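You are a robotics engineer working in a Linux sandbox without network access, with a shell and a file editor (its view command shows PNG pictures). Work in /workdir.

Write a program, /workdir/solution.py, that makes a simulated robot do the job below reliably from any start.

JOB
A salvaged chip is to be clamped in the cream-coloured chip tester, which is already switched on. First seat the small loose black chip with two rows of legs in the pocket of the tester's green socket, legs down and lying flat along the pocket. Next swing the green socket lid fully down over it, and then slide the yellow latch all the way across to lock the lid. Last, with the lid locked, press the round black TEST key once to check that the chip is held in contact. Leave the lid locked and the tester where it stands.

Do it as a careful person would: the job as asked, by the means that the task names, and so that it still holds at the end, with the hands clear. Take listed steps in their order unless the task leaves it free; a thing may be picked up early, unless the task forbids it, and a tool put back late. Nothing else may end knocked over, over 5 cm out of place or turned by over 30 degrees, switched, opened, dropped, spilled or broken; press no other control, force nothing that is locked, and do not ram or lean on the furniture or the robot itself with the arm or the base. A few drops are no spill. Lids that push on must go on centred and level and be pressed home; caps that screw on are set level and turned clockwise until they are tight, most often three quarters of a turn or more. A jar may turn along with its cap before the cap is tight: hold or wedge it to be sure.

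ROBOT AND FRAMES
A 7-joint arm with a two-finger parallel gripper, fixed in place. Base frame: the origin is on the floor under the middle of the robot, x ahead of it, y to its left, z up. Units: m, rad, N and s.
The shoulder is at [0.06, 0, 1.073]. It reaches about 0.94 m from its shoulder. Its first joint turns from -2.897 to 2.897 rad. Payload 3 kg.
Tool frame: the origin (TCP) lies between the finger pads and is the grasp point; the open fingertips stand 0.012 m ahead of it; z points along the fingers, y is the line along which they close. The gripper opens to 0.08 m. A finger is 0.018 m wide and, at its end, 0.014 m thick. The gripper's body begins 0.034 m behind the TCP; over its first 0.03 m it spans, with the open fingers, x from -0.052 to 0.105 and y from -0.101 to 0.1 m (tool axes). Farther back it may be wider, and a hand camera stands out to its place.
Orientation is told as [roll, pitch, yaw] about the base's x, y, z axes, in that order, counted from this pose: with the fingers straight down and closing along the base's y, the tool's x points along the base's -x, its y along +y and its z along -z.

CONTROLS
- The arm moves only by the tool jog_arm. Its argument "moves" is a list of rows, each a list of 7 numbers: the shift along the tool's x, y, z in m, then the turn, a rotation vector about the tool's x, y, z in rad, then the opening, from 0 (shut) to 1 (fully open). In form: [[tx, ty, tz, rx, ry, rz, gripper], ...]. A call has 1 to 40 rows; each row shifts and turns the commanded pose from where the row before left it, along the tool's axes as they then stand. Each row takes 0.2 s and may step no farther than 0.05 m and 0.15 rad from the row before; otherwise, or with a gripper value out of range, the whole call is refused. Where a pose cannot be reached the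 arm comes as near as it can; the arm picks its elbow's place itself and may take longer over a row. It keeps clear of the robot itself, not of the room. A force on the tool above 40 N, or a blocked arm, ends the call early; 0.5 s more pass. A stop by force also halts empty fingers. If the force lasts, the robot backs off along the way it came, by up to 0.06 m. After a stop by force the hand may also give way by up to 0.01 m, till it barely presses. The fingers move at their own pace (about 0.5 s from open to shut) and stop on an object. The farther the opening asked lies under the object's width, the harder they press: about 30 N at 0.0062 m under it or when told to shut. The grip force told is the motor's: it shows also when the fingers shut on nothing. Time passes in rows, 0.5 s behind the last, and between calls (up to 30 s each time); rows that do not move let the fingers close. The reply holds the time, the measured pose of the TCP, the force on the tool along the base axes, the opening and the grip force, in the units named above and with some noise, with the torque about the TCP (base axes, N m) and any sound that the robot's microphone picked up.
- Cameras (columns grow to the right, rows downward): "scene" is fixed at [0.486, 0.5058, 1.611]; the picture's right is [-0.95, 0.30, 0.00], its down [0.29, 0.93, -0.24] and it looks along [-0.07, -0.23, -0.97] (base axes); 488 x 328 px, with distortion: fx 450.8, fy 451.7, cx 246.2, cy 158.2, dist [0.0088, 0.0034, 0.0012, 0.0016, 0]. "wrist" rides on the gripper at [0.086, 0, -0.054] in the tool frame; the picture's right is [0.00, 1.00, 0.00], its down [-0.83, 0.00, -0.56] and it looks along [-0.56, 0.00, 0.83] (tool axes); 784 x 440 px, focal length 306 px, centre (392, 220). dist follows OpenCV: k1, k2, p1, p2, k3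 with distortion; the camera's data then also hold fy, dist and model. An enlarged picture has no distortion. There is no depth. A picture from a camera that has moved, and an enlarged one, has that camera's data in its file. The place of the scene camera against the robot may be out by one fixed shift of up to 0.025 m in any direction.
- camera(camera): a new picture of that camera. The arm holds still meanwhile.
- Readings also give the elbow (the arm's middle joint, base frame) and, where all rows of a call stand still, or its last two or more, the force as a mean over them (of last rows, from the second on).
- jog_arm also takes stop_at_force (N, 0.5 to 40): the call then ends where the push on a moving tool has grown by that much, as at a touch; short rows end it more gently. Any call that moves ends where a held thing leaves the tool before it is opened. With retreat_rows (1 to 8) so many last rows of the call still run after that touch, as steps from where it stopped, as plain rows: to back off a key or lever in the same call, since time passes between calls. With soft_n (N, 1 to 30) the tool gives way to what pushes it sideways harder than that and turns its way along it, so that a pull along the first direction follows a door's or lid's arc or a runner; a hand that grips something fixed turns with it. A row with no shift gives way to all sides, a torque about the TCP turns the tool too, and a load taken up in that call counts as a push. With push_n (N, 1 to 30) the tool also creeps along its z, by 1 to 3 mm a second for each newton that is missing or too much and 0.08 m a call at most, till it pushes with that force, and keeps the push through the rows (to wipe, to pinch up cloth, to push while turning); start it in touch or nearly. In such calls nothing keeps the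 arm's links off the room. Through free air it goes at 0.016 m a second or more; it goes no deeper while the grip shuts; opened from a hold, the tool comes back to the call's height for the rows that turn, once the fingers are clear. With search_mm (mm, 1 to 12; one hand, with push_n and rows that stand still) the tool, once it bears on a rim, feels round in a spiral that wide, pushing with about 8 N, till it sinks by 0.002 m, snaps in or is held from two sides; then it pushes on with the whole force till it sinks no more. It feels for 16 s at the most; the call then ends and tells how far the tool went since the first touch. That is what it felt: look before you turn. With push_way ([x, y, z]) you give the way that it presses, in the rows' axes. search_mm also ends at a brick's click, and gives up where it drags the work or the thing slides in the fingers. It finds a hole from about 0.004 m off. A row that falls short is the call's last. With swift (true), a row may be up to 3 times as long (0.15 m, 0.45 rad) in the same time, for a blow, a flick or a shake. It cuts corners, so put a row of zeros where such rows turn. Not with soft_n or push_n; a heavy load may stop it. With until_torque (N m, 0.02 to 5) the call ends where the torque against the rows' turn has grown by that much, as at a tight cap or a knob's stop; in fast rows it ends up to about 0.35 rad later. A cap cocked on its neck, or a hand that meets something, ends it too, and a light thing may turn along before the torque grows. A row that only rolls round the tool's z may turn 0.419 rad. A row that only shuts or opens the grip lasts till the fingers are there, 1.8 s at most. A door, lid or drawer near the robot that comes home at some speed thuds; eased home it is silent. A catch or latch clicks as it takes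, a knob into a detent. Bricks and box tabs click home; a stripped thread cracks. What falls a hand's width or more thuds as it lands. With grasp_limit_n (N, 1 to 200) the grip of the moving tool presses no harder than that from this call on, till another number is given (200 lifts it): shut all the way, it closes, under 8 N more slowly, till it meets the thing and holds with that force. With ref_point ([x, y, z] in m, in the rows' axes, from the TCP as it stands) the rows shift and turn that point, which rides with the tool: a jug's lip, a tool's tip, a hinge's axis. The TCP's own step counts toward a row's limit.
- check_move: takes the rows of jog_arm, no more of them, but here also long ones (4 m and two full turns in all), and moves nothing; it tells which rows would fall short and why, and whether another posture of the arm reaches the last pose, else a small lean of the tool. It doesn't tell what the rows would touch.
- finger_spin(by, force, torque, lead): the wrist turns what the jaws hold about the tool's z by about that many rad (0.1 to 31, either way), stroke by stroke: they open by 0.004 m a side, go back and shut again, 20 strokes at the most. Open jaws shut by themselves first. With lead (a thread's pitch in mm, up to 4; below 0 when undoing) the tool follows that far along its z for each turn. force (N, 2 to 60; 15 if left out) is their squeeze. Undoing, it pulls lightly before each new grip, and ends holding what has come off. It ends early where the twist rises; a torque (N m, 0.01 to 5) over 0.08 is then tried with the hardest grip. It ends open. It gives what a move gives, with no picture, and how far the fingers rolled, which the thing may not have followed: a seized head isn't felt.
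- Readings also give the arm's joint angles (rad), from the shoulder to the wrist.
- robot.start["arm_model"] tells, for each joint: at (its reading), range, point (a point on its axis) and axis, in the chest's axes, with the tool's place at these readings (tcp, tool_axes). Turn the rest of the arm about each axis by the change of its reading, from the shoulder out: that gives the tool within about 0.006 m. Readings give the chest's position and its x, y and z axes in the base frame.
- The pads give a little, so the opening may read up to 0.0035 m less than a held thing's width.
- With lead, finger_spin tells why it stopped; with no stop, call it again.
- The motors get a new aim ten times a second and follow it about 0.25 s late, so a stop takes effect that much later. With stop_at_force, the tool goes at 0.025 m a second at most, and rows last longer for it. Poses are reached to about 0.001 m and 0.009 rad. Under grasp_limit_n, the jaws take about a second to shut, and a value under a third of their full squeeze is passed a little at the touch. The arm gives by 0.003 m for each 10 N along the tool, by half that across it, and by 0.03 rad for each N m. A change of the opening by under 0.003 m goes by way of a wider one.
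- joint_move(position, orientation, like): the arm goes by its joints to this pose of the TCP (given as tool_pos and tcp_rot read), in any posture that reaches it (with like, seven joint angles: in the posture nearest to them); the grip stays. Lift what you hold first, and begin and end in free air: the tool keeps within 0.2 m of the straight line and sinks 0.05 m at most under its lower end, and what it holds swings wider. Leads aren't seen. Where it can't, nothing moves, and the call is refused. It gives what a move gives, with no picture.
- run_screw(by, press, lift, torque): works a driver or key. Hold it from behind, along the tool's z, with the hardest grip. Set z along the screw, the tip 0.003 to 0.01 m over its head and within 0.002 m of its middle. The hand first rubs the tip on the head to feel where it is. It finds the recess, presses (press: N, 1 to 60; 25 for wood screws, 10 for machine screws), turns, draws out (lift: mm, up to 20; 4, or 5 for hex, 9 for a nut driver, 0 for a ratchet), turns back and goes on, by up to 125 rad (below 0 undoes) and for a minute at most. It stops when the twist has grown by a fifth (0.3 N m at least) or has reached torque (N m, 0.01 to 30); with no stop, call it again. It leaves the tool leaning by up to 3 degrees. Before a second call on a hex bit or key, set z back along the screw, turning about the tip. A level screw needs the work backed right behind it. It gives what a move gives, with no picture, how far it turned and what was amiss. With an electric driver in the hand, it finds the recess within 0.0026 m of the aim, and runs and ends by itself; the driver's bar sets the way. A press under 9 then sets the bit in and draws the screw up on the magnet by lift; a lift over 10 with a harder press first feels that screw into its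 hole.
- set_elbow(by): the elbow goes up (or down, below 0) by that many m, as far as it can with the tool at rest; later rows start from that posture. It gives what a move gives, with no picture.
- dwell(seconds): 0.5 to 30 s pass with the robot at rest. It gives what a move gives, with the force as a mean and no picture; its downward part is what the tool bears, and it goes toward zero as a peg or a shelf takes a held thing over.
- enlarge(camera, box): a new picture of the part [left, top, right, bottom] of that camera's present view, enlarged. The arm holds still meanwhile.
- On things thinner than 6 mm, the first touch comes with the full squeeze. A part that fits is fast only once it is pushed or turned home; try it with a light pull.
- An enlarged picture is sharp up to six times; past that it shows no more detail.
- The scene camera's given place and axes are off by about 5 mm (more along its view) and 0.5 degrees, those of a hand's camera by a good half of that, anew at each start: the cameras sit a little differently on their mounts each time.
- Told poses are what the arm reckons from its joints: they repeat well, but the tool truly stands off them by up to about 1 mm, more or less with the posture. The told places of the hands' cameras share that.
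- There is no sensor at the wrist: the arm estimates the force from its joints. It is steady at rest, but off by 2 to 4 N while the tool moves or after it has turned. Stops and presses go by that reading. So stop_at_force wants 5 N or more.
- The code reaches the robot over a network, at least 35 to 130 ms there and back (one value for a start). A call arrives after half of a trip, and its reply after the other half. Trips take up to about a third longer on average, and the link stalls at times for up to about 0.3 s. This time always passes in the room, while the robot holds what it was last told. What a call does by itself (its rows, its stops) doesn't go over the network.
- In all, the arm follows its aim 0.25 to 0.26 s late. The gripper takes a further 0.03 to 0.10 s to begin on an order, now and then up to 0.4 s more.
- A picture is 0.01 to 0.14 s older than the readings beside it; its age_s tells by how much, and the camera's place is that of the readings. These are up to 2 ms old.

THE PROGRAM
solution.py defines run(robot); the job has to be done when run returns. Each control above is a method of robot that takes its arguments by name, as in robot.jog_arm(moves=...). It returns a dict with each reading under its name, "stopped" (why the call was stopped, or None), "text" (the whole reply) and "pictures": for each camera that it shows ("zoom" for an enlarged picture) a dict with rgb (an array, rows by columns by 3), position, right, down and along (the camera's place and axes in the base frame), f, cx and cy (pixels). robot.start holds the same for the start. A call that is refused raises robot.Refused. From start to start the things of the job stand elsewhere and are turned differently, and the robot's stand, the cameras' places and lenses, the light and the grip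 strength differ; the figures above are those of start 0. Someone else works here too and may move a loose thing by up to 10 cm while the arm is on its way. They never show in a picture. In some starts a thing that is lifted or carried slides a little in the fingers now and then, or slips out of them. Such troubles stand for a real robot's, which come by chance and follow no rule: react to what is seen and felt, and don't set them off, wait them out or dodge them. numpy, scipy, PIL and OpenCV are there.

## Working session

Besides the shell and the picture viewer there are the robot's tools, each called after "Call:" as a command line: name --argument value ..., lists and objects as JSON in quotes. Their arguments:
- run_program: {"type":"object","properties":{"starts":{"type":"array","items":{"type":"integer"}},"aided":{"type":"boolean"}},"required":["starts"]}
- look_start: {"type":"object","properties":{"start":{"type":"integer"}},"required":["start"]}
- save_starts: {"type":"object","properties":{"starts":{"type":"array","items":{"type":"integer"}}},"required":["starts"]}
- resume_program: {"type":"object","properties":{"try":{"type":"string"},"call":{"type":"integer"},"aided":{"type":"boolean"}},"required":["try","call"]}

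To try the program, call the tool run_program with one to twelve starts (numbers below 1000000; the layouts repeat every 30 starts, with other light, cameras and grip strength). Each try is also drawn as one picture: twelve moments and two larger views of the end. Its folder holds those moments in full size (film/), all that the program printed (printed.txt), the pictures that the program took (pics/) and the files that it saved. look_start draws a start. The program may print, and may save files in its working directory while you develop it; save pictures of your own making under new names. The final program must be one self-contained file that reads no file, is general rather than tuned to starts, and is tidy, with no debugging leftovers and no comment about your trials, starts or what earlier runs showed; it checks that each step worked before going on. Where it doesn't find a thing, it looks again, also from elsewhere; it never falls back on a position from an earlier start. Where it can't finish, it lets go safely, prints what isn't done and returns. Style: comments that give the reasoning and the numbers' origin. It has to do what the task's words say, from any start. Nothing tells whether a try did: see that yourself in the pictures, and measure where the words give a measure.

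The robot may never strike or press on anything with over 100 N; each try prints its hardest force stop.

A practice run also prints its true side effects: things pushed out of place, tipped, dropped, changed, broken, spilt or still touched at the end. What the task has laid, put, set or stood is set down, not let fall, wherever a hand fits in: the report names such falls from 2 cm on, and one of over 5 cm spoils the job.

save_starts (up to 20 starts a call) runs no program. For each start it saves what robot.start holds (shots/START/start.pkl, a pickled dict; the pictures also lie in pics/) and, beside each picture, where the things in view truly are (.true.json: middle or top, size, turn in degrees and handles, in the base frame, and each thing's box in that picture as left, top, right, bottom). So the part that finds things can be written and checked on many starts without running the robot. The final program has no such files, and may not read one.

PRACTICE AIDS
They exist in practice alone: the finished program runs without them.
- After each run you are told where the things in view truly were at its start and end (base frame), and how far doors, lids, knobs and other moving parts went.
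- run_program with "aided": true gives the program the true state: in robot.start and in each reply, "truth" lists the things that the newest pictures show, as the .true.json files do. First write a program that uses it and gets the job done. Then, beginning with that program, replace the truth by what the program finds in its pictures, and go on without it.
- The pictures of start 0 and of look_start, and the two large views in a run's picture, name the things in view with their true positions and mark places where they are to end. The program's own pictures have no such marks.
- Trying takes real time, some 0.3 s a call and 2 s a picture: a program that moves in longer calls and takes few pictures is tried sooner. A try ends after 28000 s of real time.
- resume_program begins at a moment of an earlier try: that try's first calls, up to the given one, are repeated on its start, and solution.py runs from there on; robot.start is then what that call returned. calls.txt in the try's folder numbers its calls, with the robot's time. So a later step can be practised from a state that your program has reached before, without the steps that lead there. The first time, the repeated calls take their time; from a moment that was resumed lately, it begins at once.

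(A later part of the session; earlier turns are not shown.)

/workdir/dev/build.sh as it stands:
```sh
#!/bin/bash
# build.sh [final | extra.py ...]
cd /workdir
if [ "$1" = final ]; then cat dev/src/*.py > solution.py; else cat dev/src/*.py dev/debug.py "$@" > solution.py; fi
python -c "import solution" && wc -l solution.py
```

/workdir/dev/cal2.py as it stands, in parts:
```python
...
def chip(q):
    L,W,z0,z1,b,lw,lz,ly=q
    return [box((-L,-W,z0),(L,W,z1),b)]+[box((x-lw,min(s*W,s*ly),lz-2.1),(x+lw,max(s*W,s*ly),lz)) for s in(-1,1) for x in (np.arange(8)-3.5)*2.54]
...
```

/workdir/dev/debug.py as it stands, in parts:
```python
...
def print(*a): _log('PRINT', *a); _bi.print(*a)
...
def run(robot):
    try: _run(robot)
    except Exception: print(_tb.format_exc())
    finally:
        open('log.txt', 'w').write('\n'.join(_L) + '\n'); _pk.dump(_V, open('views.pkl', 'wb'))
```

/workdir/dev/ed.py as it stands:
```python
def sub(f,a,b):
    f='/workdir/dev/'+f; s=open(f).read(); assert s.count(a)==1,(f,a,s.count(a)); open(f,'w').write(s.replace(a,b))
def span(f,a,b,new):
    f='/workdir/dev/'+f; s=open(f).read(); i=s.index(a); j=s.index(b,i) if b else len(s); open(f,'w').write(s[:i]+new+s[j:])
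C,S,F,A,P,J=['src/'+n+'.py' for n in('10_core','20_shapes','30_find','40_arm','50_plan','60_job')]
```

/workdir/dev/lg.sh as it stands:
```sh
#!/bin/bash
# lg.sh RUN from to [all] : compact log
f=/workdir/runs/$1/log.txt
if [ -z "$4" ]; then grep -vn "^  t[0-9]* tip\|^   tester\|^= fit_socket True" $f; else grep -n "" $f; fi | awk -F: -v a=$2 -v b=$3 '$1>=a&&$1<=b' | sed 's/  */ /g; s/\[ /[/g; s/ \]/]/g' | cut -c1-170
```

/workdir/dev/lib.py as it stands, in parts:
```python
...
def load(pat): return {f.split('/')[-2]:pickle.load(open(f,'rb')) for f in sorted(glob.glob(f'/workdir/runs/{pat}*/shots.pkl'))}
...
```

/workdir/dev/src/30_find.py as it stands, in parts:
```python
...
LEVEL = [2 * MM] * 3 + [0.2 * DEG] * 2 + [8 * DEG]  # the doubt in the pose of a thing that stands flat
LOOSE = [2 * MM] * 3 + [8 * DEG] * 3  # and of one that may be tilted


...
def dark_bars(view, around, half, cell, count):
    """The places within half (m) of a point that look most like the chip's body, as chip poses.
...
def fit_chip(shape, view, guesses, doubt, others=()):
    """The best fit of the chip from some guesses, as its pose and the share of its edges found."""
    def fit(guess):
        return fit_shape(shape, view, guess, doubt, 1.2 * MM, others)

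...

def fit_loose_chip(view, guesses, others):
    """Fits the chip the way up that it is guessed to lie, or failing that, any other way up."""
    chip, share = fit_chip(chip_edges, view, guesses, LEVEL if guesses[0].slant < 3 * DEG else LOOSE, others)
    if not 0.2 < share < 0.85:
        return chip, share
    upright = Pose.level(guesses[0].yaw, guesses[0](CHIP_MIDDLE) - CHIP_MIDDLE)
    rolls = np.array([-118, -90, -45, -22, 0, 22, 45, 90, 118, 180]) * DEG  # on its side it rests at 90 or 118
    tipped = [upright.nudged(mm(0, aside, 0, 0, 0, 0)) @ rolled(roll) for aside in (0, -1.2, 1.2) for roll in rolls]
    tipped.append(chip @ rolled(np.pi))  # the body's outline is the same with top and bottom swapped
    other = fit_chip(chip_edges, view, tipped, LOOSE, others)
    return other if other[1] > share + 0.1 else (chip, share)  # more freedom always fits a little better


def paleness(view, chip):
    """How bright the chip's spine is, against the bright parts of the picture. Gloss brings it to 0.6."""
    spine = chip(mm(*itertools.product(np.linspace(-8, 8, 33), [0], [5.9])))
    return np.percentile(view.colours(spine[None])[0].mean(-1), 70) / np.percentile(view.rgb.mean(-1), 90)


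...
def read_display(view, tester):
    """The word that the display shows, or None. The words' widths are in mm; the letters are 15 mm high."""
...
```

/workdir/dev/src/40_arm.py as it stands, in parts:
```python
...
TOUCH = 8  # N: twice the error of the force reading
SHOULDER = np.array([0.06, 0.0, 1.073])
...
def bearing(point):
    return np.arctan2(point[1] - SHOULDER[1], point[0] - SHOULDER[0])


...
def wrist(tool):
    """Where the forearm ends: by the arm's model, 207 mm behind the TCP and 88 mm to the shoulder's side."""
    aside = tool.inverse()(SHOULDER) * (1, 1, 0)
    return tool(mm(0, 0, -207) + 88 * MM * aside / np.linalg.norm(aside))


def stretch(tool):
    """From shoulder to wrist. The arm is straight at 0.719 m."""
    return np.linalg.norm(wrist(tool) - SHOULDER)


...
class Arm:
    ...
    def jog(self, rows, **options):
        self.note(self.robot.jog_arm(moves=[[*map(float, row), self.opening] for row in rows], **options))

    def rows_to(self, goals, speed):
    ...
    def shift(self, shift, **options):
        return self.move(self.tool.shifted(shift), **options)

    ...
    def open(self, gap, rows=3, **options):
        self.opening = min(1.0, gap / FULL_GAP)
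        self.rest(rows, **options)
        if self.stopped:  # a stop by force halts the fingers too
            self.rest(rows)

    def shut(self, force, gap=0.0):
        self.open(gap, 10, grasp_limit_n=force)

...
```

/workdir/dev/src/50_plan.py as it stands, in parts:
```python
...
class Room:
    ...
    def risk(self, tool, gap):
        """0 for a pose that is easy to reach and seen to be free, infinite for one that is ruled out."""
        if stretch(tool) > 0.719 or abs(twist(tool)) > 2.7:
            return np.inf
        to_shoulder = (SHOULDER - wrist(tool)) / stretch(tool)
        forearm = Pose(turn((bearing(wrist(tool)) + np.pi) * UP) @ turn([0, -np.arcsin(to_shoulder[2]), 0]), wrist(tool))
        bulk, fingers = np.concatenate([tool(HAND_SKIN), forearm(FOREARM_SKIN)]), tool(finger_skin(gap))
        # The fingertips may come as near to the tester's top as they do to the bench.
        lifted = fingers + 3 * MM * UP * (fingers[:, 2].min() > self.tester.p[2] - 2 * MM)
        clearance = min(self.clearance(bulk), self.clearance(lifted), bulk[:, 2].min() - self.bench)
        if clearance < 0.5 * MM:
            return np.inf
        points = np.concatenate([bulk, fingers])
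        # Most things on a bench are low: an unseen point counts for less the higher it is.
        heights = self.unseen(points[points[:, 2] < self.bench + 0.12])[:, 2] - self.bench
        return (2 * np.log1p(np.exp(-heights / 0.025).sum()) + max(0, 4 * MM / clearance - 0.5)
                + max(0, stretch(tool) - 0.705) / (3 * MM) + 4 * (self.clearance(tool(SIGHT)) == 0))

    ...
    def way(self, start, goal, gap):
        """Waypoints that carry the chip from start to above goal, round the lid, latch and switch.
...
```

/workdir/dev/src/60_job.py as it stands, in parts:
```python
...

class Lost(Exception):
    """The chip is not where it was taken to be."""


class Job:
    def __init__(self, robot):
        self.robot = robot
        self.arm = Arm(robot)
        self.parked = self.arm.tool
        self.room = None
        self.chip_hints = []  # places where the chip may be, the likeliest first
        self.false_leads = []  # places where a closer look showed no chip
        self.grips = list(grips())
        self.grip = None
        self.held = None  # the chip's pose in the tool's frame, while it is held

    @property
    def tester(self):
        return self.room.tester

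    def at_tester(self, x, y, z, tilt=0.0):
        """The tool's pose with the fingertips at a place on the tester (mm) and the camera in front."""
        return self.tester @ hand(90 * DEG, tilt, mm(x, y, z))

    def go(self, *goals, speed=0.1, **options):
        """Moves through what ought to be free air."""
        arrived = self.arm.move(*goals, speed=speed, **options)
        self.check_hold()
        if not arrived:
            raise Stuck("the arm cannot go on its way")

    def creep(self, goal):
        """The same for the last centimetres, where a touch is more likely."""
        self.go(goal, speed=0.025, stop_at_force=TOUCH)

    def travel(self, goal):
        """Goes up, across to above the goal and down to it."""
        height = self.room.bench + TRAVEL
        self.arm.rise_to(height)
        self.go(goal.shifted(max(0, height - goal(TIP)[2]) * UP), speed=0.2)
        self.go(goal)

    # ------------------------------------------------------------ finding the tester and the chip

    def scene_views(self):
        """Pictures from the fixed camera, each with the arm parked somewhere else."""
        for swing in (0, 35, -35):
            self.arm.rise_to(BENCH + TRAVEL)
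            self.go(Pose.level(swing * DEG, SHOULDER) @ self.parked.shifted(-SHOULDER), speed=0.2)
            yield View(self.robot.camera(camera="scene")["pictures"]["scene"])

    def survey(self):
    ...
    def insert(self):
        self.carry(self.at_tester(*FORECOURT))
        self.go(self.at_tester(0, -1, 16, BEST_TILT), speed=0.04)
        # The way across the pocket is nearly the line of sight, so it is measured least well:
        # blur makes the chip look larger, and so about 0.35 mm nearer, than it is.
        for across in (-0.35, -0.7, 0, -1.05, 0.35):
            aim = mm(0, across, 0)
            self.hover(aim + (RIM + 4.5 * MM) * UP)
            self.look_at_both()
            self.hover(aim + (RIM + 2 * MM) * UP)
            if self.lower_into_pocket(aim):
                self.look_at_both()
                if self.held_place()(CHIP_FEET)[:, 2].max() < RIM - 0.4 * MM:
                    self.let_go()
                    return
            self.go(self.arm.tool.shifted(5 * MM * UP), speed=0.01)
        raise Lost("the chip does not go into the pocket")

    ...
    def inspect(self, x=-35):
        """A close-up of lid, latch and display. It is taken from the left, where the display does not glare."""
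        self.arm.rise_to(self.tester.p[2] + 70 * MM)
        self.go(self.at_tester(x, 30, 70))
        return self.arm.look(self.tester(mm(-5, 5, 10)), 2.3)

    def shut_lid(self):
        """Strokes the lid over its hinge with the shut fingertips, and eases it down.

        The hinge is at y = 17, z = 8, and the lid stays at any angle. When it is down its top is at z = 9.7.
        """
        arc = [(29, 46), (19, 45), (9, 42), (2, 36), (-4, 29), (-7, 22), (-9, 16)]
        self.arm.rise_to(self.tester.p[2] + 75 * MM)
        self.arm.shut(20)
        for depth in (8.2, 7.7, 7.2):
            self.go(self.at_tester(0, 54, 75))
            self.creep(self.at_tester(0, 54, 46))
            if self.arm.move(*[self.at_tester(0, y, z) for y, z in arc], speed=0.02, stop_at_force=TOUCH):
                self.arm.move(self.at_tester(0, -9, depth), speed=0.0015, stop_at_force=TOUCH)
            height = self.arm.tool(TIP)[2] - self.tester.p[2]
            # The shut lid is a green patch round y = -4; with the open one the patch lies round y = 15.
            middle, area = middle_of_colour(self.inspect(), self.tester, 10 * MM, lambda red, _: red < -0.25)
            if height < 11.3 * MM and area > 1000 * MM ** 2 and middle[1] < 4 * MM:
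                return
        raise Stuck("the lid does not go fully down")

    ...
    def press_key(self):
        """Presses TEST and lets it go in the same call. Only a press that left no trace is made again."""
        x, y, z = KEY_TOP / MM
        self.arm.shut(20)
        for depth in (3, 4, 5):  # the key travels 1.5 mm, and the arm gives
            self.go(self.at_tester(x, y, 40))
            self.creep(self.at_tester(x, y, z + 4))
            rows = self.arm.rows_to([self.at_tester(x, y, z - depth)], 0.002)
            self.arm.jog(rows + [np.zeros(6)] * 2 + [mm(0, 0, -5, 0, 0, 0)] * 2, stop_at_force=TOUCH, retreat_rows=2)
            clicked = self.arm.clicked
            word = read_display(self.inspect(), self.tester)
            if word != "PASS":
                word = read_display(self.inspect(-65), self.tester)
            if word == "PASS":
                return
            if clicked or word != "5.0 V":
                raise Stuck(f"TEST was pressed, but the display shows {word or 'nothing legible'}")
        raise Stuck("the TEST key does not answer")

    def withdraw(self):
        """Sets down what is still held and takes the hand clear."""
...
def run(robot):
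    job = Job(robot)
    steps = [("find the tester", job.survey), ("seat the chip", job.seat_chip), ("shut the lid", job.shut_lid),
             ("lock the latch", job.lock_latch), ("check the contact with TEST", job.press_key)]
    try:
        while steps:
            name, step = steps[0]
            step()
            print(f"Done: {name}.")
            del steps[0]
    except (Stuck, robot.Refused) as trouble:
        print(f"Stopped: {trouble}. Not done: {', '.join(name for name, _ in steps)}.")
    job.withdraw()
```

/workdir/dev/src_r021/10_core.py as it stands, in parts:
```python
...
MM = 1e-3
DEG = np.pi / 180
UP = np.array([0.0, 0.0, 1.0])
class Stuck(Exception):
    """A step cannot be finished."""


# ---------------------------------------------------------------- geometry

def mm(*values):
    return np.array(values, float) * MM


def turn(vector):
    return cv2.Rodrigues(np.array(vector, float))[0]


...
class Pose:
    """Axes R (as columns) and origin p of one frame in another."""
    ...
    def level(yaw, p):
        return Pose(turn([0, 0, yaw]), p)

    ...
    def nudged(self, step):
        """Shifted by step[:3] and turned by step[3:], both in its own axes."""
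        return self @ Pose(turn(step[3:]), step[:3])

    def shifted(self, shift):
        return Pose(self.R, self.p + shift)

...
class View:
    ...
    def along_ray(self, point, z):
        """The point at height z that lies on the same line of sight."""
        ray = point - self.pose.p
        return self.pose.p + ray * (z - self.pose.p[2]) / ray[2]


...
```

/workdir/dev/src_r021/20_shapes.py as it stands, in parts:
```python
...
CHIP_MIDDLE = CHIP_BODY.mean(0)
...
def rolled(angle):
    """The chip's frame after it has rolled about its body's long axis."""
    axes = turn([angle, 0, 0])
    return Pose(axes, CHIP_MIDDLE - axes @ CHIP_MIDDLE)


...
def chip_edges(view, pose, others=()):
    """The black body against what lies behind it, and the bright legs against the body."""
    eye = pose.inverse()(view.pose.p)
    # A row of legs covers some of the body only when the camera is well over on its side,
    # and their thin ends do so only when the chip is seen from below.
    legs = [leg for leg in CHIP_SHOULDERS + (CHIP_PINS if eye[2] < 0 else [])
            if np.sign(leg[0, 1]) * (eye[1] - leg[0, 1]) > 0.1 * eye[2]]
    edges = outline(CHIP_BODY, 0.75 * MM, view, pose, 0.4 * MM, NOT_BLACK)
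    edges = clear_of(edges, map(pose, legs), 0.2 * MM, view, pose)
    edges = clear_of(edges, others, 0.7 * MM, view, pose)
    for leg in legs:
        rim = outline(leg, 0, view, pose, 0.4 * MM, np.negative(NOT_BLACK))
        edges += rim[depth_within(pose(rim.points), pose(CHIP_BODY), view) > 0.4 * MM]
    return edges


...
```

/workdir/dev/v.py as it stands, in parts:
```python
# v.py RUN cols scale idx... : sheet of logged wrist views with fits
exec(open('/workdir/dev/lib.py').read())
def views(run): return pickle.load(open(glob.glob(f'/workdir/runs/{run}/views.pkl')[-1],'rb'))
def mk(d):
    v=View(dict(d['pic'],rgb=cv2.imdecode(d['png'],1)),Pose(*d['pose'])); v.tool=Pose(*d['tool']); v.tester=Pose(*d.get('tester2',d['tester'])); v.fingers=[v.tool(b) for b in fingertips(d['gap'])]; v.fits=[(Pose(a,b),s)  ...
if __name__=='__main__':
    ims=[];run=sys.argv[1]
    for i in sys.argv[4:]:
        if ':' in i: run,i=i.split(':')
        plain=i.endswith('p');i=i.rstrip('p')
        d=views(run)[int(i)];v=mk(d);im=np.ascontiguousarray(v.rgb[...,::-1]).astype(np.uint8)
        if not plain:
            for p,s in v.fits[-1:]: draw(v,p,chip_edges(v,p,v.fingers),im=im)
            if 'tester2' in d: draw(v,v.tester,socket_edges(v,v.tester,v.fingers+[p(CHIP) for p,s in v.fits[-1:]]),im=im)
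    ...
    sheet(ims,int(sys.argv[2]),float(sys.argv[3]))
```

Call:
run_program --starts '[29,13,21,24,22]'

```text
start 29: the program ran to its end; ended at 204 s after 145 calls; force stops 0; side effects: none; picture: runs/028_start29/film.png
truly, at the start (base frame, m): logic chip middle [0.543, 0.615, 0.743], turned -58.0 degrees; test socket top [0.545, 0.4, 0.774], turned -90.0 degrees; test socket lid middle [0.567, 0.4, 0.806], turned to 100.0 degrees (shut 0.0, open 100.0); test socket latch middle [0.526, 0.433, 0.785], slid to 0.0 (shut 0.007, open 0.0); test key middle [0.488, 0.365, 0.776], slid to -0.0 (shut 0.0, open 0.002); chip tester switch middle [0.485, 0.425, 0.779], slid to 0.01 (shut 0.0, open 0.01)
truly, at the end (base frame, m): logic chip middle [0.545, 0.4, 0.777], turned -90.0 degrees; test socket top [0.545, 0.4, 0.774], turned -90.0 degrees; test socket lid middle [0.567, 0.4, 0.806], turned to 100.0 degrees (shut 0.0, open 100.0); test socket latch middle [0.526, 0.433, 0.785], slid to 0.0 (shut 0.007, open 0.0); test key middle [0.488, 0.365, 0.776], slid to -0.0 (shut 0.0, open 0.002); supply trimmer middle [0.546, 0.356, 0.777], turned to 120.0 degrees (shut 0.0, open 240.0); chip tester switch middle [0.485, 0.425, 0.779], slid to 0.01 (shut 0.0, open 0.01); chip tester middle [0.54, 0.4, 0.763], turned -90.0 degrees; hot plate dial middle [0.807, 0.3, 0.771], turned to 0.0 degrees (shut 0.0, open 180.0); small blue board middle [0.824, 0.465, 0.742], turned -84.0 degrees; spare circuit board middle [0.69, 0.695, 0.761], turned -90.0 degrees; hot plate middle [0.88, 0.34, 0.781], turned -90.0 degrees; fume fan switch middle [0.855, 0.54, 0.759], slid to 0.0 (shut 0.0, open 0.01); dusty filter middle [0.878, 0.57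, 0.848], turned -90.0 degrees; perfboard middle [0.824, 0.6, 0.741], turned -90.0 degrees; black test lead middle [0.695, 0.067, 0.747]
truly, parts that move: test socket lid turns from 0 (shut) to 100 (open) degrees: 100 at the start, 100 to 100 on the way, 100 at the end; test socket latch slides from 7 (shut) to 0 (open) mm: 0 at the start, 0 to 0 on the way, 0 at the end; test key slides from 0 (shut) to 2 (open) mm: -0 at the start, -0 to -0 on the way, -0 at the end; chip tester switch slides from 0 (shut) to 10 (open) mm: 10 at the start, 10 to 10 on the way, 10 at the end; supply trimmer turns from 0 (shut) to 240 (open) degrees: 120 at the start, 120 to 120 on the way, 120 at the end; hot plate dial turns from 0 (shut) to 180 (open) degrees: 0 at the start, 0 to 0 on the way, 0 at the end; fume fan switch slides from 0 (shut) to 10 (open) mm: 0 at the start, 0 to 0 on the way, 0 at the end
Done: find the tester.
let go at [0.0, 2.5, 11.0]
Once more: the chip has slipped out of the fingers.
Done: seat the chip.
Done: shut the lid.
Done: lock the latch.
Done: check the contact with TEST.

start 13: the program ran to its end; ended at 195 s after 139 calls; force stops 0; side effects: none; picture: runs/028_start13/film.png
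truly, at the start (base frame, m): logic chip middle [0.659, 0.425, 0.743], turned 125.0 degrees; test socket top [0.545, 0.4, 0.774], turned -90.0 degrees; test socket lid middle [0.567, 0.4, 0.806], turned to 100.0 degrees (shut 0.0, open 100.0); test socket latch middle [0.526, 0.433, 0.785], slid to 0.0 (shut 0.007, open 0.0); test key middle [0.488, 0.365, 0.776], slid to -0.0 (shut 0.0, open 0.002); supply trimmer middle [0.546, 0.356, 0.777], turned to 120.0 degrees (shut 0.0, open 240.0); chip tester switch middle [0.485, 0.425, 0.779], slid to 0.01 (shut 0.0, open 0.01); chip tester middle [0.54, 0.4, 0.763], turned -90.0 degrees
truly, at the end (base frame, m): logic chip middle [0.556, 0.393, 0.781], turned -90.0 degrees; test socket top [0.545, 0.4, 0.774], turned -90.0 degrees; test socket lid middle [0.567, 0.4, 0.806], turned to 100.0 degrees (shut 0.0, open 100.0); test socket latch middle [0.526, 0.433, 0.785], slid to 0.0 (shut 0.007, open 0.0); test key middle [0.488, 0.365, 0.776], slid to -0.0 (shut 0.0, open 0.002); hot plate dial middle [0.807, 0.3, 0.771], turned to 0.0 degrees (shut 0.0, open 180.0); hot plate middle [0.88, 0.34, 0.781], turned -90.0 degrees; supply trimmer middle [0.546, 0.356, 0.777], turned to 120.0 degrees (shut 0.0, open 240.0); small blue board middle [0.824, 0.465, 0.742], turned -84.0 degrees; chip tester middle [0.54, 0.4, 0.763], turned -90.0 degrees; dusty filter middle [0.878, 0.57, 0.848], turned -90.0 degrees; chip tester switch middle [0.485, 0.425, 0.779], slid to 0.01 (shut 0.0, open 0.01); fume fan switch middle [0.855, 0.54, 0.759], slid to 0.0 (shut 0.0, open 0.01); fume fan middle [0.9, 0.57, 0.821], turned -90.0 degrees; wash dish middle [0.92, 0.175, 0.763], turned -90.0 degrees; hot plate cord middle [0.961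, 0.452, 0.75]
truly, parts that move: test socket lid turns from 0 (shut) to 100 (open) degrees: 100 at the start, 100 to 100 on the way, 100 at the end; test socket latch slides from 7 (shut) to 0 (open) mm: 0 at the start, 0 to 0 on the way, 0 at the end; test key slides from 0 (shut) to 2 (open) mm: -0 at the start, -0 to -0 on the way, -0 at the end; supply trimmer turns from 0 (shut) to 240 (open) degrees: 120 at the start, 120 to 120 on the way, 120 at the end; chip tester switch slides from 0 (shut) to 10 (open) mm: 10 at the start, 10 to 10 on the way, 10 at the end; hot plate dial turns from 0 (shut) to 180 (open) degrees: 0 at the start, 0 to 0 on the way, 0 at the end; fume fan switch slides from 0 (shut) to 10 (open) mm: 0 at the start, 0 to 0 on the way, 0 at the end
Done: find the tester.
let go at [6.0, 5.0, 14.0, -8.0]
Once more: the chip has slipped out of the fingers.
Once more: the chip no longer lies where it did.
Stopped: the hand cannot get at the chip. Not done: seat the chip, shut the lid, lock the latch, check the contact with TEST.

start 21: the program ran to its end; ended at 392 s after 281 calls; force stops 0; side effects: none; picture: runs/028_start21/film.png
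truly, at the start (base frame, m): logic chip middle [0.741, 0.478, 0.743], turned -23.0 degrees; test socket top [0.545, 0.35, 0.774], turned -90.0 degrees; test socket lid middle [0.567, 0.35, 0.806], turned to 100.0 degrees (shut 0.0, open 100.0); test socket latch middle [0.526, 0.383, 0.785], slid to 0.0 (shut 0.007, open 0.0); test key middle [0.488, 0.315, 0.776], slid to -0.0 (shut 0.0, open 0.002); black test lead middle [0.695, 0.017, 0.747]; red test lead middle [0.694, -0.068, 0.747]; supply trimmer middle [0.546, 0.306, 0.777], turned to 120.0 degrees (shut 0.0, open 240.0); used perfboard middle [0.64, -0.2, 0.741], turned -90.0 degrees; chip tester switch middle [0.485, 0.375, 0.779], slid to 0.01 (shut 0.0, open 0.01)
truly, at the end (base frame, m): logic chip middle [0.545, 0.35, 0.777], turned -90.0 degrees; test socket top [0.545, 0.35, 0.774], turned -90.0 degrees; test socket lid middle [0.567, 0.35, 0.806], turned to 100.0 degrees (shut 0.0, open 100.0); test socket latch middle [0.526, 0.383, 0.785], slid to 0.0 (shut 0.007, open 0.0); test key middle [0.488, 0.315, 0.776], slid to -0.0 (shut 0.0, open 0.002); chip tester switch middle [0.485, 0.375, 0.779], slid to 0.01 (shut 0.0, open 0.01); supply trimmer middle [0.546, 0.306, 0.777], turned to 120.0 degrees (shut 0.0, open 240.0); chip tester middle [0.54, 0.35, 0.763], turned -90.0 degrees; hot plate dial middle [0.807, 0.25, 0.771], turned to 0.0 degrees (shut 0.0, open 180.0); small blue board middle [0.824, 0.415, 0.742], turned -84.0 degrees; spare circuit board middle [0.69, 0.645, 0.761], turned -90.0 degrees; hot plate middle [0.88, 0.29, 0.781], turned -90.0 degrees; fume fan switch middle [0.855, 0.49, 0.759], slid to 0.0 (shut 0.0, open 0.01); dusty filter middle [0.878, 0.52, 0.848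], turned -90.0 degrees; perfboard middle [0.824, 0.55, 0.741], turned -90.0 degrees; black test lead middle [0.695, 0.017, 0.747]
truly, parts that move: test socket lid turns from 0 (shut) to 100 (open) degrees: 100 at the start, 100 to 100 on the way, 100 at the end; test socket latch slides from 7 (shut) to 0 (open) mm: 0 at the start, 0 to 0 on the way, 0 at the end; test key slides from 0 (shut) to 2 (open) mm: -0 at the start, -0 to -0 on the way, -0 at the end; supply trimmer turns from 0 (shut) to 240 (open) degrees: 120 at the start, 120 to 120 on the way, 120 at the end; chip tester switch slides from 0 (shut) to 10 (open) mm: 10 at the start, 10 to 10 on the way, 10 at the end; hot plate dial turns from 0 (shut) to 180 (open) degrees: 0 at the start, 0 to 0 on the way, 0 at the end; fume fan switch slides from 0 (shut) to 10 (open) mm: 0 at the start, 0 to 0 on the way, 0 at the end; multimeter dial turns from 0 (shut) to 120 (open) degrees: 0 at the start, 0 to 0 on the way, 0 at the end
Done: find the tester.
Once more: the chip no longer lies where it did.
slant 91.27288191784329
slant 179.50554096766976
Once more: tipped on purpose.
Once more: the chip has turned in the fingers.
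Done: seat the chip.
Done: shut the lid.
Done: lock the latch.
Done: check the contact with TEST.

start 24: the program ran to its end; ended at 379 s after 248 calls; force stops 0; side effects: none; picture: runs/028_start24/film.png
truly, at the start (base frame, m): logic chip middle [0.743, 0.347, 0.743], turned 102.0 degrees; test socket top [0.595, 0.3, 0.774], turned -90.0 degrees; test socket lid middle [0.617, 0.3, 0.806], turned to 100.0 degrees (shut 0.0, open 100.0); test socket latch middle [0.576, 0.333, 0.785], slid to 0.0 (shut 0.007, open 0.0); test key middle [0.538, 0.265, 0.776], slid to -0.0 (shut 0.0, open 0.002); supply trimmer middle [0.596, 0.256, 0.777], turned to 120.0 degrees (shut 0.0, open 240.0); chip tester switch middle [0.535, 0.325, 0.779], slid to 0.01 (shut 0.0, open 0.01); chip tester middle [0.59, 0.3, 0.763], turned -90.0 degrees
truly, at the end (base frame, m): logic chip middle [0.595, 0.3, 0.777], turned -90.0 degrees; test socket top [0.595, 0.3, 0.774], turned -90.0 degrees; test socket lid middle [0.617, 0.3, 0.806], turned to 100.0 degrees (shut 0.0, open 100.0); test socket latch middle [0.576, 0.333, 0.785], slid to 0.0 (shut 0.007, open 0.0); test key middle [0.538, 0.265, 0.776], slid to -0.0 (shut 0.0, open 0.002); supply trimmer middle [0.596, 0.256, 0.777], turned to 120.0 degrees (shut 0.0, open 240.0); chip tester switch middle [0.535, 0.325, 0.779], slid to 0.01 (shut 0.0, open 0.01); chip tester middle [0.59, 0.3, 0.763], turned -90.0 degrees; hot plate dial middle [0.856, 0.2, 0.771], turned to 0.0 degrees (shut 0.0, open 180.0); small blue board middle [0.874, 0.365, 0.742], turned -84.0 degrees; spare circuit board middle [0.74, 0.595, 0.761], turned -90.0 degrees; hot plate middle [0.93, 0.24, 0.781],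 turned -90.0 degrees; fume fan switch middle [0.905, 0.44, 0.759], slid to 0.0 (shut 0.0, open 0.01); dusty filter middle [0.928, 0.47, 0.848], turned -90.0 degrees; perfboard middle [0.874, 0.5, 0.741], turned -90.0 degrees; black test lead middle [0.745, -0.032, 0.747]
truly, parts that move: test socket lid turns from 0 (shut) to 100 (open) degrees: 100 at the start, 100 to 100 on the way, 100 at the end; test socket latch slides from 7 (shut) to 0 (open) mm: 0 at the start, 0 to 0 on the way, 0 at the end; test key slides from 0 (shut) to 2 (open) mm: -0 at the start, -0 to -0 on the way, -0 at the end; supply trimmer turns from 0 (shut) to 240 (open) degrees: 120 at the start, 120 to 120 on the way, 120 at the end; chip tester switch slides from 0 (shut) to 10 (open) mm: 10 at the start, 10 to 10 on the way, 10 at the end; hot plate dial turns from 0 (shut) to 180 (open) degrees: 0 at the start, 0 to 0 on the way, 0 at the end; fume fan switch slides from 0 (shut) to 10 (open) mm: 0 at the start, 0 to 0 on the way, 0 at the end
Done: find the tester.
slant 0.08371418124205905
slant 91.68925672108533
slant 9.716269300159455
slant 90.01333620313018
Once more: tipped on purpose.
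Done: seat the chip.
Done: shut the lid.
Done: lock the latch.
Done: check the contact with TEST.

start 22: the program ran to its end; ended at 206 s after 152 calls; force stops 0; side effects: none; picture: runs/028_start22/film.png
truly, at the start (base frame, m): logic chip middle [0.504, 0.425, 0.743], turned 43.0 degrees; test socket top [0.645, 0.4, 0.774], turned -90.0 degrees; test socket lid middle [0.667, 0.4, 0.806], turned to 100.0 degrees (shut 0.0, open 100.0); test socket latch middle [0.626, 0.433, 0.785], slid to 0.0 (shut 0.007, open 0.0); test key middle [0.588, 0.365, 0.776], slid to -0.0 (shut 0.0, open 0.002); used perfboard middle [0.74, -0.15, 0.741], turned -90.0 degrees; red test lead middle [0.794, -0.018, 0.747]
truly, at the end (base frame, m): logic chip middle [0.646, 0.417, 0.777], turned -91.0 degrees; test socket top [0.646, 0.417, 0.774], turned -91.0 degrees; test socket lid middle [0.668, 0.417, 0.806], turned to 100.0 degrees (shut 0.0, open 100.0); test socket latch middle [0.627, 0.45, 0.785], slid to 0.0 (shut 0.007, open 0.0); test key middle [0.589, 0.382, 0.776], slid to -0.0 (shut 0.0, open 0.002); supply trimmer middle [0.647, 0.373, 0.777], turned to 120.0 degrees (shut 0.0, open 240.0); chip tester switch middle [0.586, 0.442, 0.779], slid to 0.01 (shut 0.0, open 0.01); chip tester middle [0.641, 0.417, 0.763], turned -91.0 degrees; hot plate dial middle [0.907, 0.3, 0.771], turned to 0.0 degrees (shut 0.0, open 180.0); small blue board middle [0.924, 0.465, 0.742], turned -84.0 degrees; spare circuit board middle [0.79, 0.695, 0.761], turned -90.0 degrees; fume fan switch middle [0.955, 0.54, 0.759], slid to 0.0 (shut 0.0, open 0.01); hot plate middle [0.98, 0.34, 0.781], turned -90.0 degrees; dusty filter middle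 [0.978, 0.57, 0.848], turned -90.0 degrees; perfboard middle [0.924, 0.6, 0.741], turned -90.0 degrees; fume fan middle [1.0, 0.57, 0.821], turned -90.0 degrees
truly, parts that move: test socket lid turns from 0 (shut) to 100 (open) degrees: 100 at the start, 100 to 100 on the way, 100 at the end; test socket latch slides from 7 (shut) to 0 (open) mm: 0 at the start, 0 to 0 on the way, 0 at the end; test key slides from 0 (shut) to 2 (open) mm: -0 at the start, -0 to -0 on the way, -0 at the end; supply trimmer turns from 0 (shut) to 240 (open) degrees: 120 at the start, 120 to 120 on the way, 120 at the end; chip tester switch slides from 0 (shut) to 10 (open) mm: 10 at the start, 10 to 10 on the way, 10 at the end; hot plate dial turns from 0 (shut) to 180 (open) degrees: 0 at the start, 0 to 0 on the way, 0 at the end; fume fan switch slides from 0 (shut) to 10 (open) mm: 0 at the start, 0 to 0 on the way, 0 at the end
Done: find the tester.
Once more: the chip no longer lies where it did.
let go at [-14.0, -30.0, 16.0]
Once more: the chip has slipped out of the fingers.
Done: seat the chip.
Done: shut the lid.
Done: lock the latch.
Done: check the contact with TEST.
```

```bash
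cd /workdir && grep -n "PRINT let go\|GRIP\|^   tester" runs/028_start22/log.txt | sed 's/  */ /g' | cut -c1-140 | tail -9; n=$(grep -n "GRIP" runs/028_start22/log.txt | sed -n 3p | cut -d: -f1); dev/lg.sh 028_start22 $((n+12)) $((n+30)) a | cut -c1-110; echo; grep -n "look_for_chip \[\|look_again\|PRINT\|GRIP" runs/028_start21/log.txt | sed 's/  */ /g' | cut -c1-100 | sed -n '/purpose/,/turned in/p' | tail -9; grep -B8 "turned in" runs/028_start21/log.txt | grep fit_chip
```

```text
51:GRIP (Grip ends=True seat=True tilt=-13 tip=[0. 1.98 4.18] cost=0.3, 0.2667) [ 66.81 -128.94 -34. 0. 0. 131.82] 0.4963
78:PRINT let go at [-14.0, -30.0, 16.0]
90: tester [646.01 417.59 774.2 0. 0. -90.67]
96: tester [646.06 417.4 774.27 0. 0. -90.62]
110:GRIP (Grip ends=True seat=False tilt=-9 tip=[ 0.16 -0.6 3.58] cost=6.0, 6.813) [ -5.94 -31.91 0. 0. 0. 1.84] 0.5853
152:GRIP (Grip ends=True seat=True tilt=-5 tip=[0. 0.77 2.97] cost=0.3, 0.2667) [-104.59 -83.06 -34. 0. 0. -43.75] 0.6483
183: tester [645.95 417.4 774.17 0. 0. -90.71]
210: tester [646.15 417.2 773.96 0. 0. -90.9 ]
220: tester [645.87 417.49 774.03 0. 0. -90.6 ]
122:= fit_chip ([-5.47 -32.38 -0.17 -0.12 -0.04 1.61], 0.9103)
123:= look_again [-5.47 -32.38 -0.17 -0.12 -0.04 1.61]
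124: t118 tip [-5.5 -33. 5.3] tilt -8.9 w 27.5 F [-0.3 -0.5 -0.9] 
125: t119 tip [-5.4 -33. 3.7] tilt -8.9 w 27.5 F [-0.3 -0.1 -1.3] 
126: t122 tip [-5. -32.7 3.8] tilt -9.1 w 19.4 F [-0.1 -0.5 -1.] 
127:> set_down
128:= free_spot [-104.59 -83.36 -34. 0. 0. -43.39]
129:> carry
130: t123 tip [-5. -32.7 15.6] tilt -9.1 w 19.4 F [0. -1.1 -2.5] chip [-5.13 -32.28 11.63 -0.11 -0.1 1.65]
131: t124 tip [-5.1 -32.7 15.4] tilt -9.1 w 19.4 F [0.2 -1.2 -2.2] chip [-5.24 -32.29 11.43 -0.12 -0.04 1.66]
132: t125 tip [-4.4 -33.2 16.9] tilt -0.0 w 19.4 F [-0.4 1. -0.7] chip [-4.4 -33.46 12.97 -9.09 -1.75 1.8]
133: t127 tip [-105.6 -83.6 14.9] tilt -0.2 w 19.4 F [0.8 -0.6 -1.] chip [-105.68 -83.75 10.97 -8.75 -2.14 -43
134: t128 tip [-104.9 -82.7 16.6] tilt -9.2 w 19.4 F [0.2 -1.1 -1.3] chip [-104.7 -82.36 12.64 -0.12 0.19 -43.
135: t130 tip [-105. -83.9 -27.1] tilt -9.2 w 19.4 F [0.9 -0.6 -0.7] chip [-104.79 -83.56 -31.06 -0.12 0.19 -4
136: t131 tip [-104.8 -84.4 -29.1] tilt -9.2 w 19.4 F [-0.7 0.3 -0.2] chip [-104.58 -84.06 -33.06 -0.12 0.19 -
137:> let_go
138: t132 tip [-104.7 -84.4 -29.2] tilt -9.2 w 27.5 F [-0.5 0.6 -0.2] 
139: t134 tip [-104.4 -84. -3.9] tilt -9.2 w 27.5 F [-2.4 1.7 -1.8] 
140:> look_for_chip

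211:= look_for_chip [ 56.49 133.05 -33.5 26.87 0.1 -80.75]
213:GRIP (Grip ends=True seat=True tilt=-13 tip=[0. 1.98 4.18] cost=0.3, 0.2667) [ 54.43 132.7 -34. 
222:= look_again [ 53.06 132.96 -36.05 -14.78 -0.15 -80.81]
228:= look_again [ 53.25 133.14 -27.22 -178.2 0.1 -80.63]
257:= look_for_chip [ 64.5 135.39 -34. -0.08 0.02 -80.87]
259:GRIP (Grip ends=True seat=True tilt=-5 tip=[0. 0.77 2.97] cost=0.3, 0.2667) [ 64.5 135.39 -34. 0
267:= look_again [ 64.65 135.14 -34.01 -0.2 0.03 -80.85]
272:= look_again [ 64.55 135.19 -33.87 -0.22 0.03 -80.85]
320:PRINT Once more: the chip has turned in the fingers.
= fit_chip ([-0.22 -0.85  2.14  5.53  0.06  0.31], 1)
```

```bash
cd /workdir && dev/lg.sh 028_start21 205 229 | grep "VIEW\|fit_chip" | cut -c1-110 | tr '\n' ' ' | sed 's/VIEW/\nV/g; s/= fit_chip//g'; grep -B5 "slant 9.7" runs/028_start24/log.txt | grep "VIEW\|fit_chip"| sed 's/  */ /g'; python dev/v.py 028_start21 4 0.42 $(dev/lg.sh 028_start21 207 229 | grep VIEW | cut -d' ' -f2) 028_start24:$(grep -B5 "slant 9.7" runs/028_start24/log.txt | grep VIEW | tail -1| cut -d' ' -f2)
```

```text
206:
V 22 208:
V 23 209: ([53.9 133.28 -37. 0.02 0.01 99.39], 0.7018) 210: ([56.45 133.13 -33.86 -26.87 -0.1 99.25], 0.9091) 219:
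V 24 220: ([53.06 132.96 -36.05 -14.78 -0.15 -80.81], 0.7548) 221: ([53.01 132.95 -36. -14.84 -0.14 -80.78], 0.7628) 225:
V 25 226: ([52.46 133.07 -35.81 -15.21 0.35 -80.18], 0.7888) 227: ([53.25 133.14 -27.22 -178.2 0.1 -80.63], 0.8923) VIEW 15
= fit_chip ([ 52.93 122.45 -37.17 -0.01 0.01 101.19], 0.7105)
= fit_chip ([ 52.28 121.53 -35. 9.38 2.54 101.63], 0.9211)
```

View /workdir/dev/m.png

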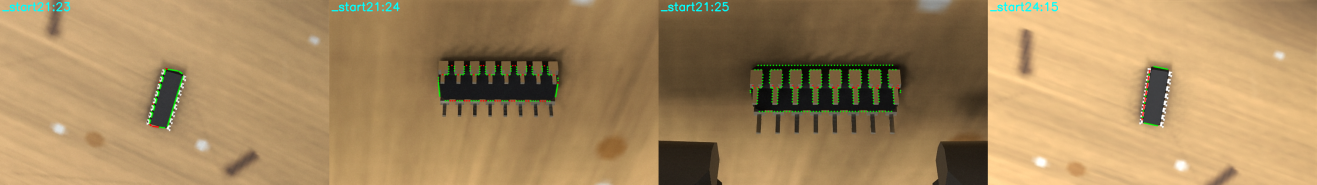

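```bash
cd /workdir; cat > dev/t18.py <<'E'
exec(open('/workdir/dev/v.py').read().split("if __name__")[0])
def hyp(v):
    p=v.fits[0][0];up=Pose.level(p.yaw,p(CHIP_MIDDLE)-CHIP_MIDDLE);o=[]
    for r,d in ((0,LEVEL),(180,LEVEL),(180,LOOSE)):
        o.append(fit_chip(chip_edges,v,[up.nudged(mm(0,a,0,0,0,0))@rolled(r*DEG) for a in (0,-1.2,1.2)],d,v.fingers)[1])
    return np.array(o)
for run,ids in (('028_start21',(23,24,25)),('028_start24',(15,16,17)),('022_start31',(21,22,23))):
    V=views(run);print('back',run,*[hyp(mk(V[i])) for i in ids])
R=[]
for run in sorted(glob.glob('runs/017*')+glob.glob('runs/023*')+glob.glob('runs/016*')):
    V=views(run.split('/')[1])
    for i,d in enumerate(V):
        if d.get('fits') and not d['held'] and 'tester2' not in d and d['fits'][0][2]>.7: R.append((hyp(mk(d)),run[5:],i))
R.sort(key=lambda r:r[0][0]-r[0][1]);print(len(R),*R[:8],sep='\n')
E
python dev/t18.py
```

```text
back 028_start21 [0.69 0.   0.  ] [0.74 0.9  0.88] [0.63 0.91 0.89]
back 028_start24 [0.69 0.   0.  ] [0.75 0.9  0.85] [0.69 0.92 0.92]
back 022_start31 [0.7  0.95 0.84] [0.78 0.88 0.87] [0.65 0.93 0.91]
128
(array([0.96, 0.99, 1.  ]), '017_start28', 7)
(array([0.96, 0.99, 1.  ]), '017_start28', 11)
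(array([1., 1., 1.]), '016_start14', 4)
(array([1., 1., 1.]), '016_start14', 5)
(array([1., 1., 1.]), '016_start14', 8)
(array([1., 1., 1.]), '016_start14', 9)
(array([1., 1., 1.]), '016_start14', 11)
(array([1., 1., 1.]), '016_start2', 7)
```

```bash
cd /workdir && cat > /tmp/e4.py <<'E'
exec(open('/workdir/dev/ed.py').read())
span(F,'def fit_loose_chip','def paleness','''def fit_loose_chip(view, guesses, others):
    """Fits the chip the way up that it is guessed to lie, or failing that, any other way up."""
    first = fit_chip(chip_edges, view, guesses, LEVEL if guesses[0].slant < 3 * DEG else LOOSE, others)
    if not 0.2 < first[1] < 0.85:
        return first
    guessed, fitted = (Pose.level(chip.yaw, chip(CHIP_MIDDLE) - CHIP_MIDDLE) for chip in (guesses[0], first[0]))
    starts = [fitted] + [guessed.nudged(mm(0, aside, 0, 0, 0, 0)) for aside in (0, -1.2, 1.2)]
    # On flat ground it rests at one of the first angles; at the others it has to lean on something.
    fits = [fit_chip(chip_edges, view, [start @ rolled(roll * DEG) for start in starts for roll in rolls], LOOSE, others)
            for rolls in ((0, -90, 90, -118, 118, 180), (-45, -22, 22, 45))]
    # More freedom always fits a little better, so a change of mind and a lean each need clear evidence.
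    return max([first] + fits,
               key=lambda fit: fit[1] + 0.1 * (fit is first) - 0.1 * (6 * DEG < fit[0].slant < 75 * DEG))


''')
sub(S,"> 0.1 * eye[2]]","> 0.1 * abs(eye[2])]")
E
python /tmp/e4.py; cat > dev/t19.py <<'E'
exec(open('/workdir/dev/v.py').read().split("if __name__")[0])
def far(v):
    p=v.fits[0][0].p
    g=[b@Pose.level(t*DEG,(0,0,0)) for b in dark_bars(v,np.r_[p[:2],v.tester.p[2]+(-.034 if p[2]<.76 else .003)],.012,.0005,1) for t in (0,-8,8,-16,16,-24,24)]
    return fit_loose_chip(v,g,v.fingers)
def again(v,c): return fit_loose_chip(v,[c.shifted(s) for s in mm((0,0,0),(-1.5,0,0),(1.5,0,0),(0,-1.5,0),(0,1.5,0),(0,0,-2.5))],v.fingers)
for name,run,ids in (('back','028_start21',(23,24,25)),('back','028_start24',(15,16,17)),('back','022_start31',(21,22,23)),('side','022_start31',(25,26,27)),('side','022_start31',(29,30,31)),('side in pocket','021_start29',(10,11,12)),('45 pocket','020_start29',(19,20,21)),('34 pocket','020_start11',(11,12,13))):
    V=views(run);t=time.time();v=mk(V[ids[0]]);c,s=far(v);o=[(round(c.slant/DEG),round(s,2))]
    c=c.shifted(v.along_ray(c(CHIP_MIDDLE),v.tester.p[2]+(-.034 if c.p[2]<.76 else .003)+CHIP_MIDDLE[2])-c(CHIP_MIDDLE))
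    for i in ids[1:]: c,s=again(mk(V[i]),c);o.append((round(c.slant/DEG),round(s,2)))
    print(name,o,round(time.time()-t,1))
E
python dev/t19.py
```

```text
back [(2, 0.89), (179, 0.88), (178, 0.89)] 4.4
back [(4, 0.92), (178, 0.85), (178, 0.92)] 4.3
back [(176, 0.98), (178, 0.87), (178, 0.91)] 2.9
side [(90, 0.88), (122, 0.9), (127, 0.94)] 3.6
side [(90, 0.93), (74, 0.87), (77, 1.0)] 2.1
side in pocket [(89, 0.95), (100, 0.68), (104, 0.7)] 5.6
45 pocket [(81, 0.78), (98, 0.92), (108, 0.59)] 4.6
34 pocket [(27, 0.95), (34, 0.97), (123, 0.74)] 4.8
```

```bash
cd /workdir && cat > /tmp/e5.py <<'E'
exec(open('/workdir/dev/ed.py').read())
sub(F,'''    first = fit_chip(chip_edges, view, guesses, LEVEL if guesses[0].slant < 3 * DEG else LOOSE, others)
    if not 0.2 < first[1] < 0.85:
        return first
''','''    if np.sin(guesses[0].slant) > 0.25:  # known to be tipped: a low view would only mistake its top for its back
        return fit_chip(chip_edges, view, guesses, TIPPED, others)
    first = fit_chip(chip_edges, view, guesses, LEVEL if guesses[0].slant < 1 * DEG else TIPPED, others)
    if not 0.2 < first[1] < 0.85:
        return first
''')
sub(F,'''LOOSE = [2 * MM] * 3 + [8 * DEG] * 3  # and of one that may be tilted
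''','''TIPPED = [2 * MM] * 3 + [2 * DEG] * 3  # of one whose tilt has been measured before
LOOSE = [2 * MM] * 3 + [8 * DEG] * 3  # and of one whose tilt is a guess
''')
E
python /tmp/e5.py; python dev/t19.py; python dev/v.py 020_start29 4 0.42 19p 20p 21p 020_start11:13p
```

```text
back [(2, 0.89), (179, 0.88), (178, 0.89)] 4.3
back [(4, 0.92), (178, 0.85), (178, 0.92)] 4.1
back [(176, 0.98), (178, 0.87), (178, 0.91)] 2.9
side [(90, 0.88), (90, 0.9), (93, 0.98)] 2.4
side [(90, 0.93), (90, 0.94), (93, 1.0)] 2.3
side in pocket [(89, 0.95), (95, 0.67), (100, 0.66)] 2.5
45 pocket [(81, 0.78), (96, 0.91), (104, 0.56)] 2.9
34 pocket [(27, 0.95), (31, 0.96), (31, 0.44)] 3.1
```

View /workdir/dev/m.png

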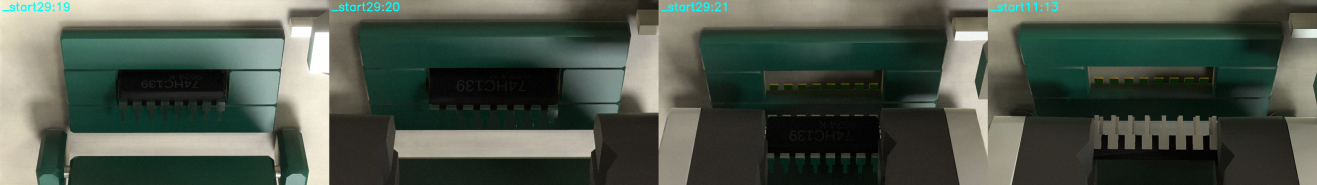

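```bash
cd /workdir && python - <<'E'
import pickle,numpy as np
S=[pickle.load(open(f'shots/{n}/start.pkl','rb')) for n in range(30)]
print(list(S[0].keys()))
print({tuple(s['chest position']) for s in S})
print(np.ptp([s['tool_pos'] for s in S],0), np.min([s['tool_pos'] for s in S],0))
E
cat > dev/src/00_head.py <<'E'
"""Clamps the loose chip in the chip tester: seats it, shuts the lid, locks the latch and presses TEST.

The fixed camera gives the rough places of tester and chip. The chip has only half a millimetre of
play in the pocket, so all fine work goes by the hand camera: it is calibrated on the finger pads,
and box models of the chip and the socket are fitted to the edges in its close-ups.

The chip is seated from a grip on its two ends, with its notch on the side that the tester marks.
Where it cannot be taken so, or has tipped over, it is first set down on a free spot and taken anew.
Each step is checked in a picture before the next one begins.
"""

E
dev/build.sh final; awk 'length>120{print FILENAME":"FNR": "length}' dev/src/*.py; python -m pyflakes solution.py 2>&1 | head; python - <<'E'
import re,ast,collections
s=open('/workdir/solution.py').read();t=ast.parse(s)
names=[n.name for n in ast.walk(t) if isinstance(n,(ast.FunctionDef,ast.ClassDef))]+[x.id for n in t.body if isinstance(n,ast.Assign) for x in n.targets if isinstance(x,ast.Name)]
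print([n for n in names if len(re.findall(r'\b'+n+r'\b',s))<2])
E
```

```text
['stopped', 'text', 'time', 'tool_pos', 'tcp_rot', 'ft_force', 'wrist_torque', 'width', 'grip_force', 'joint angles', 'elbow', 'chest position', 'chest axes', 'pictures', 'arm_model']
{(0.0, 0.0, 1.073), (0.0001, 0.0002, 1.0729), (-0.0001, 0.0, 1.0729), (0.0001, 0.0001, 1.073), (0.0, -0.0001, 1.073), (0.0001, 0.0, 1.0731), (0.0, 0.0, 1.0729), (0.0001, -0.0002, 1.0729), (-0.0002, -0.0001, 1.0729), (-0.0001, -0.0, 1.0728), (0.0, -0.0001, 1.0729), (-0.0, 0.0002, 1.073), (0.0001, 0.0, 1.073), (0.0001, -0.0001, 1.0731), (0.0002, 0.0001, 1.0731), (-0.0, 0.0001, 1.073), (0.0001, 0.0001, 1.0728), (-0.0001, 0.0003, 1.0729), (-0.0001, -0.0, 1.0731), (-0.0001, 0.0001, 1.073), (0.0001, 0.0002, 1.073), (0.0, -0.0001, 1.0731), (-0.0001, -0.0, 1.073), (0.0001, 0.0001, 1.0731)}
[0.4884 0.9827 0.0938] [ 0.0527 -0.4291  0.9917]
1404 solution.py
dev/src/30_find.py:130: 121
dev/src/50_plan.py:121: 121
python3.13: No module named pyflakes
['__call__', '__matmul__', '__add__', '__getitem__']
```

```bash
cd /workdir && cat > /tmp/e6.py <<'E'
exec(open('/workdir/dev/ed.py').read())
sub(F,'''    fits = [fit_chip(chip_edges, view, [start @ rolled(roll * DEG) for start in starts for roll in rolls], LOOSE, others)
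''','''    fits = [fit_chip(chip_edges, view, [pose @ rolled(roll * DEG) for pose in starts for roll in rolls], LOOSE, others)
''')
sub(P,'''        to_shoulder = (SHOULDER - wrist(tool)) / stretch(tool)
        forearm = Pose(turn((bearing(wrist(tool)) + np.pi) * UP) @ turn([0, -np.arcsin(to_shoulder[2]), 0]), wrist(tool))
''','''        slope = np.arcsin((SHOULDER - wrist(tool))[2] / stretch(tool))
        forearm = Pose(turn((bearing(wrist(tool)) + np.pi) * UP) @ turn([0, -slope, 0]), wrist(tool))
''')
sub(C,'''    """A step cannot be finished."""
''','''    """A step cannot be finished."""


class Blocked(Stuck):
    """A move through what seemed free air was stopped."""


class Lost(Exception):
    """The chip is not where it was taken to be."""
''')
sub(J,'''class Lost(Exception):
    """The chip is not where it was taken to be."""


class Job:
''','''class Job:
    """The steps of the job, and what has been learnt on the way."""

''')
sub(J,'''while it is held
''','''while it is held
        self.pressed = False
''')
sub(J,'raise Stuck("the arm cannot go on its way")','raise Blocked("the arm was stopped on its way")')
sub(J,'''    # ------------------------------------------------------------ finding the tester and the chip
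''','''    def attempt(self, step):
        """Runs a step; after a stop the hand backs off upward and the step begins anew, twice at most."""
        for _ in range(2):
            try:
                return step()
            except Blocked as trouble:
                print(f"Once more: {trouble}.")
                self.arm.shift(12 * MM * UP, speed=0.04)
        return step()

    # ------------------------------------------------------------ finding the tester and the chip
''')
span(J,'''        self.arm.shut(20)
        for depth in (3, 4, 5)''','''            word = read_display(self.inspect(), self.tester)''','''        for depth in (3, 4, 5):  # the key travels 1.5 mm, and the arm gives
            if not self.pressed:
                self.go(self.at_tester(x, y, 40))
                self.arm.shut(20)
                self.creep(self.at_tester(x, y, z + 4))
                rows = self.arm.rows_to([self.at_tester(x, y, z - depth)], 0.002) + [np.zeros(6)] * 2
                self.arm.jog(rows + [mm(0, 0, -5, 0, 0, 0)] * 2, stop_at_force=TOUCH, retreat_rows=2)
                self.pressed = self.arm.clicked
''')
sub(J,'if clicked or word','if self.pressed or word')
sub(J,'''            step()
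            print(f"Done''','''            job.attempt(step)
            print(f"Done''')
sub(J,'''    job.withdraw()''','''    finally:
        job.withdraw()''')
sub(J,'''        # The way across the pocket is nearly the line of sight, so it is measured least well:
        # blur makes the chip look larger, and so about 0.35 mm nearer, than it is.
''','''        # The way across the pocket is nearly the line of sight, so it is measured least well: the fit
        # puts a centred chip about 0.35 mm too near. If the legs catch, the aim goes to either side.
''')
E
python /tmp/e6.py; awk 'length>120{print FILENAME":"FNR": "length}' dev/src/*.py; dev/build.sh
```

```text
1487 solution.py
```

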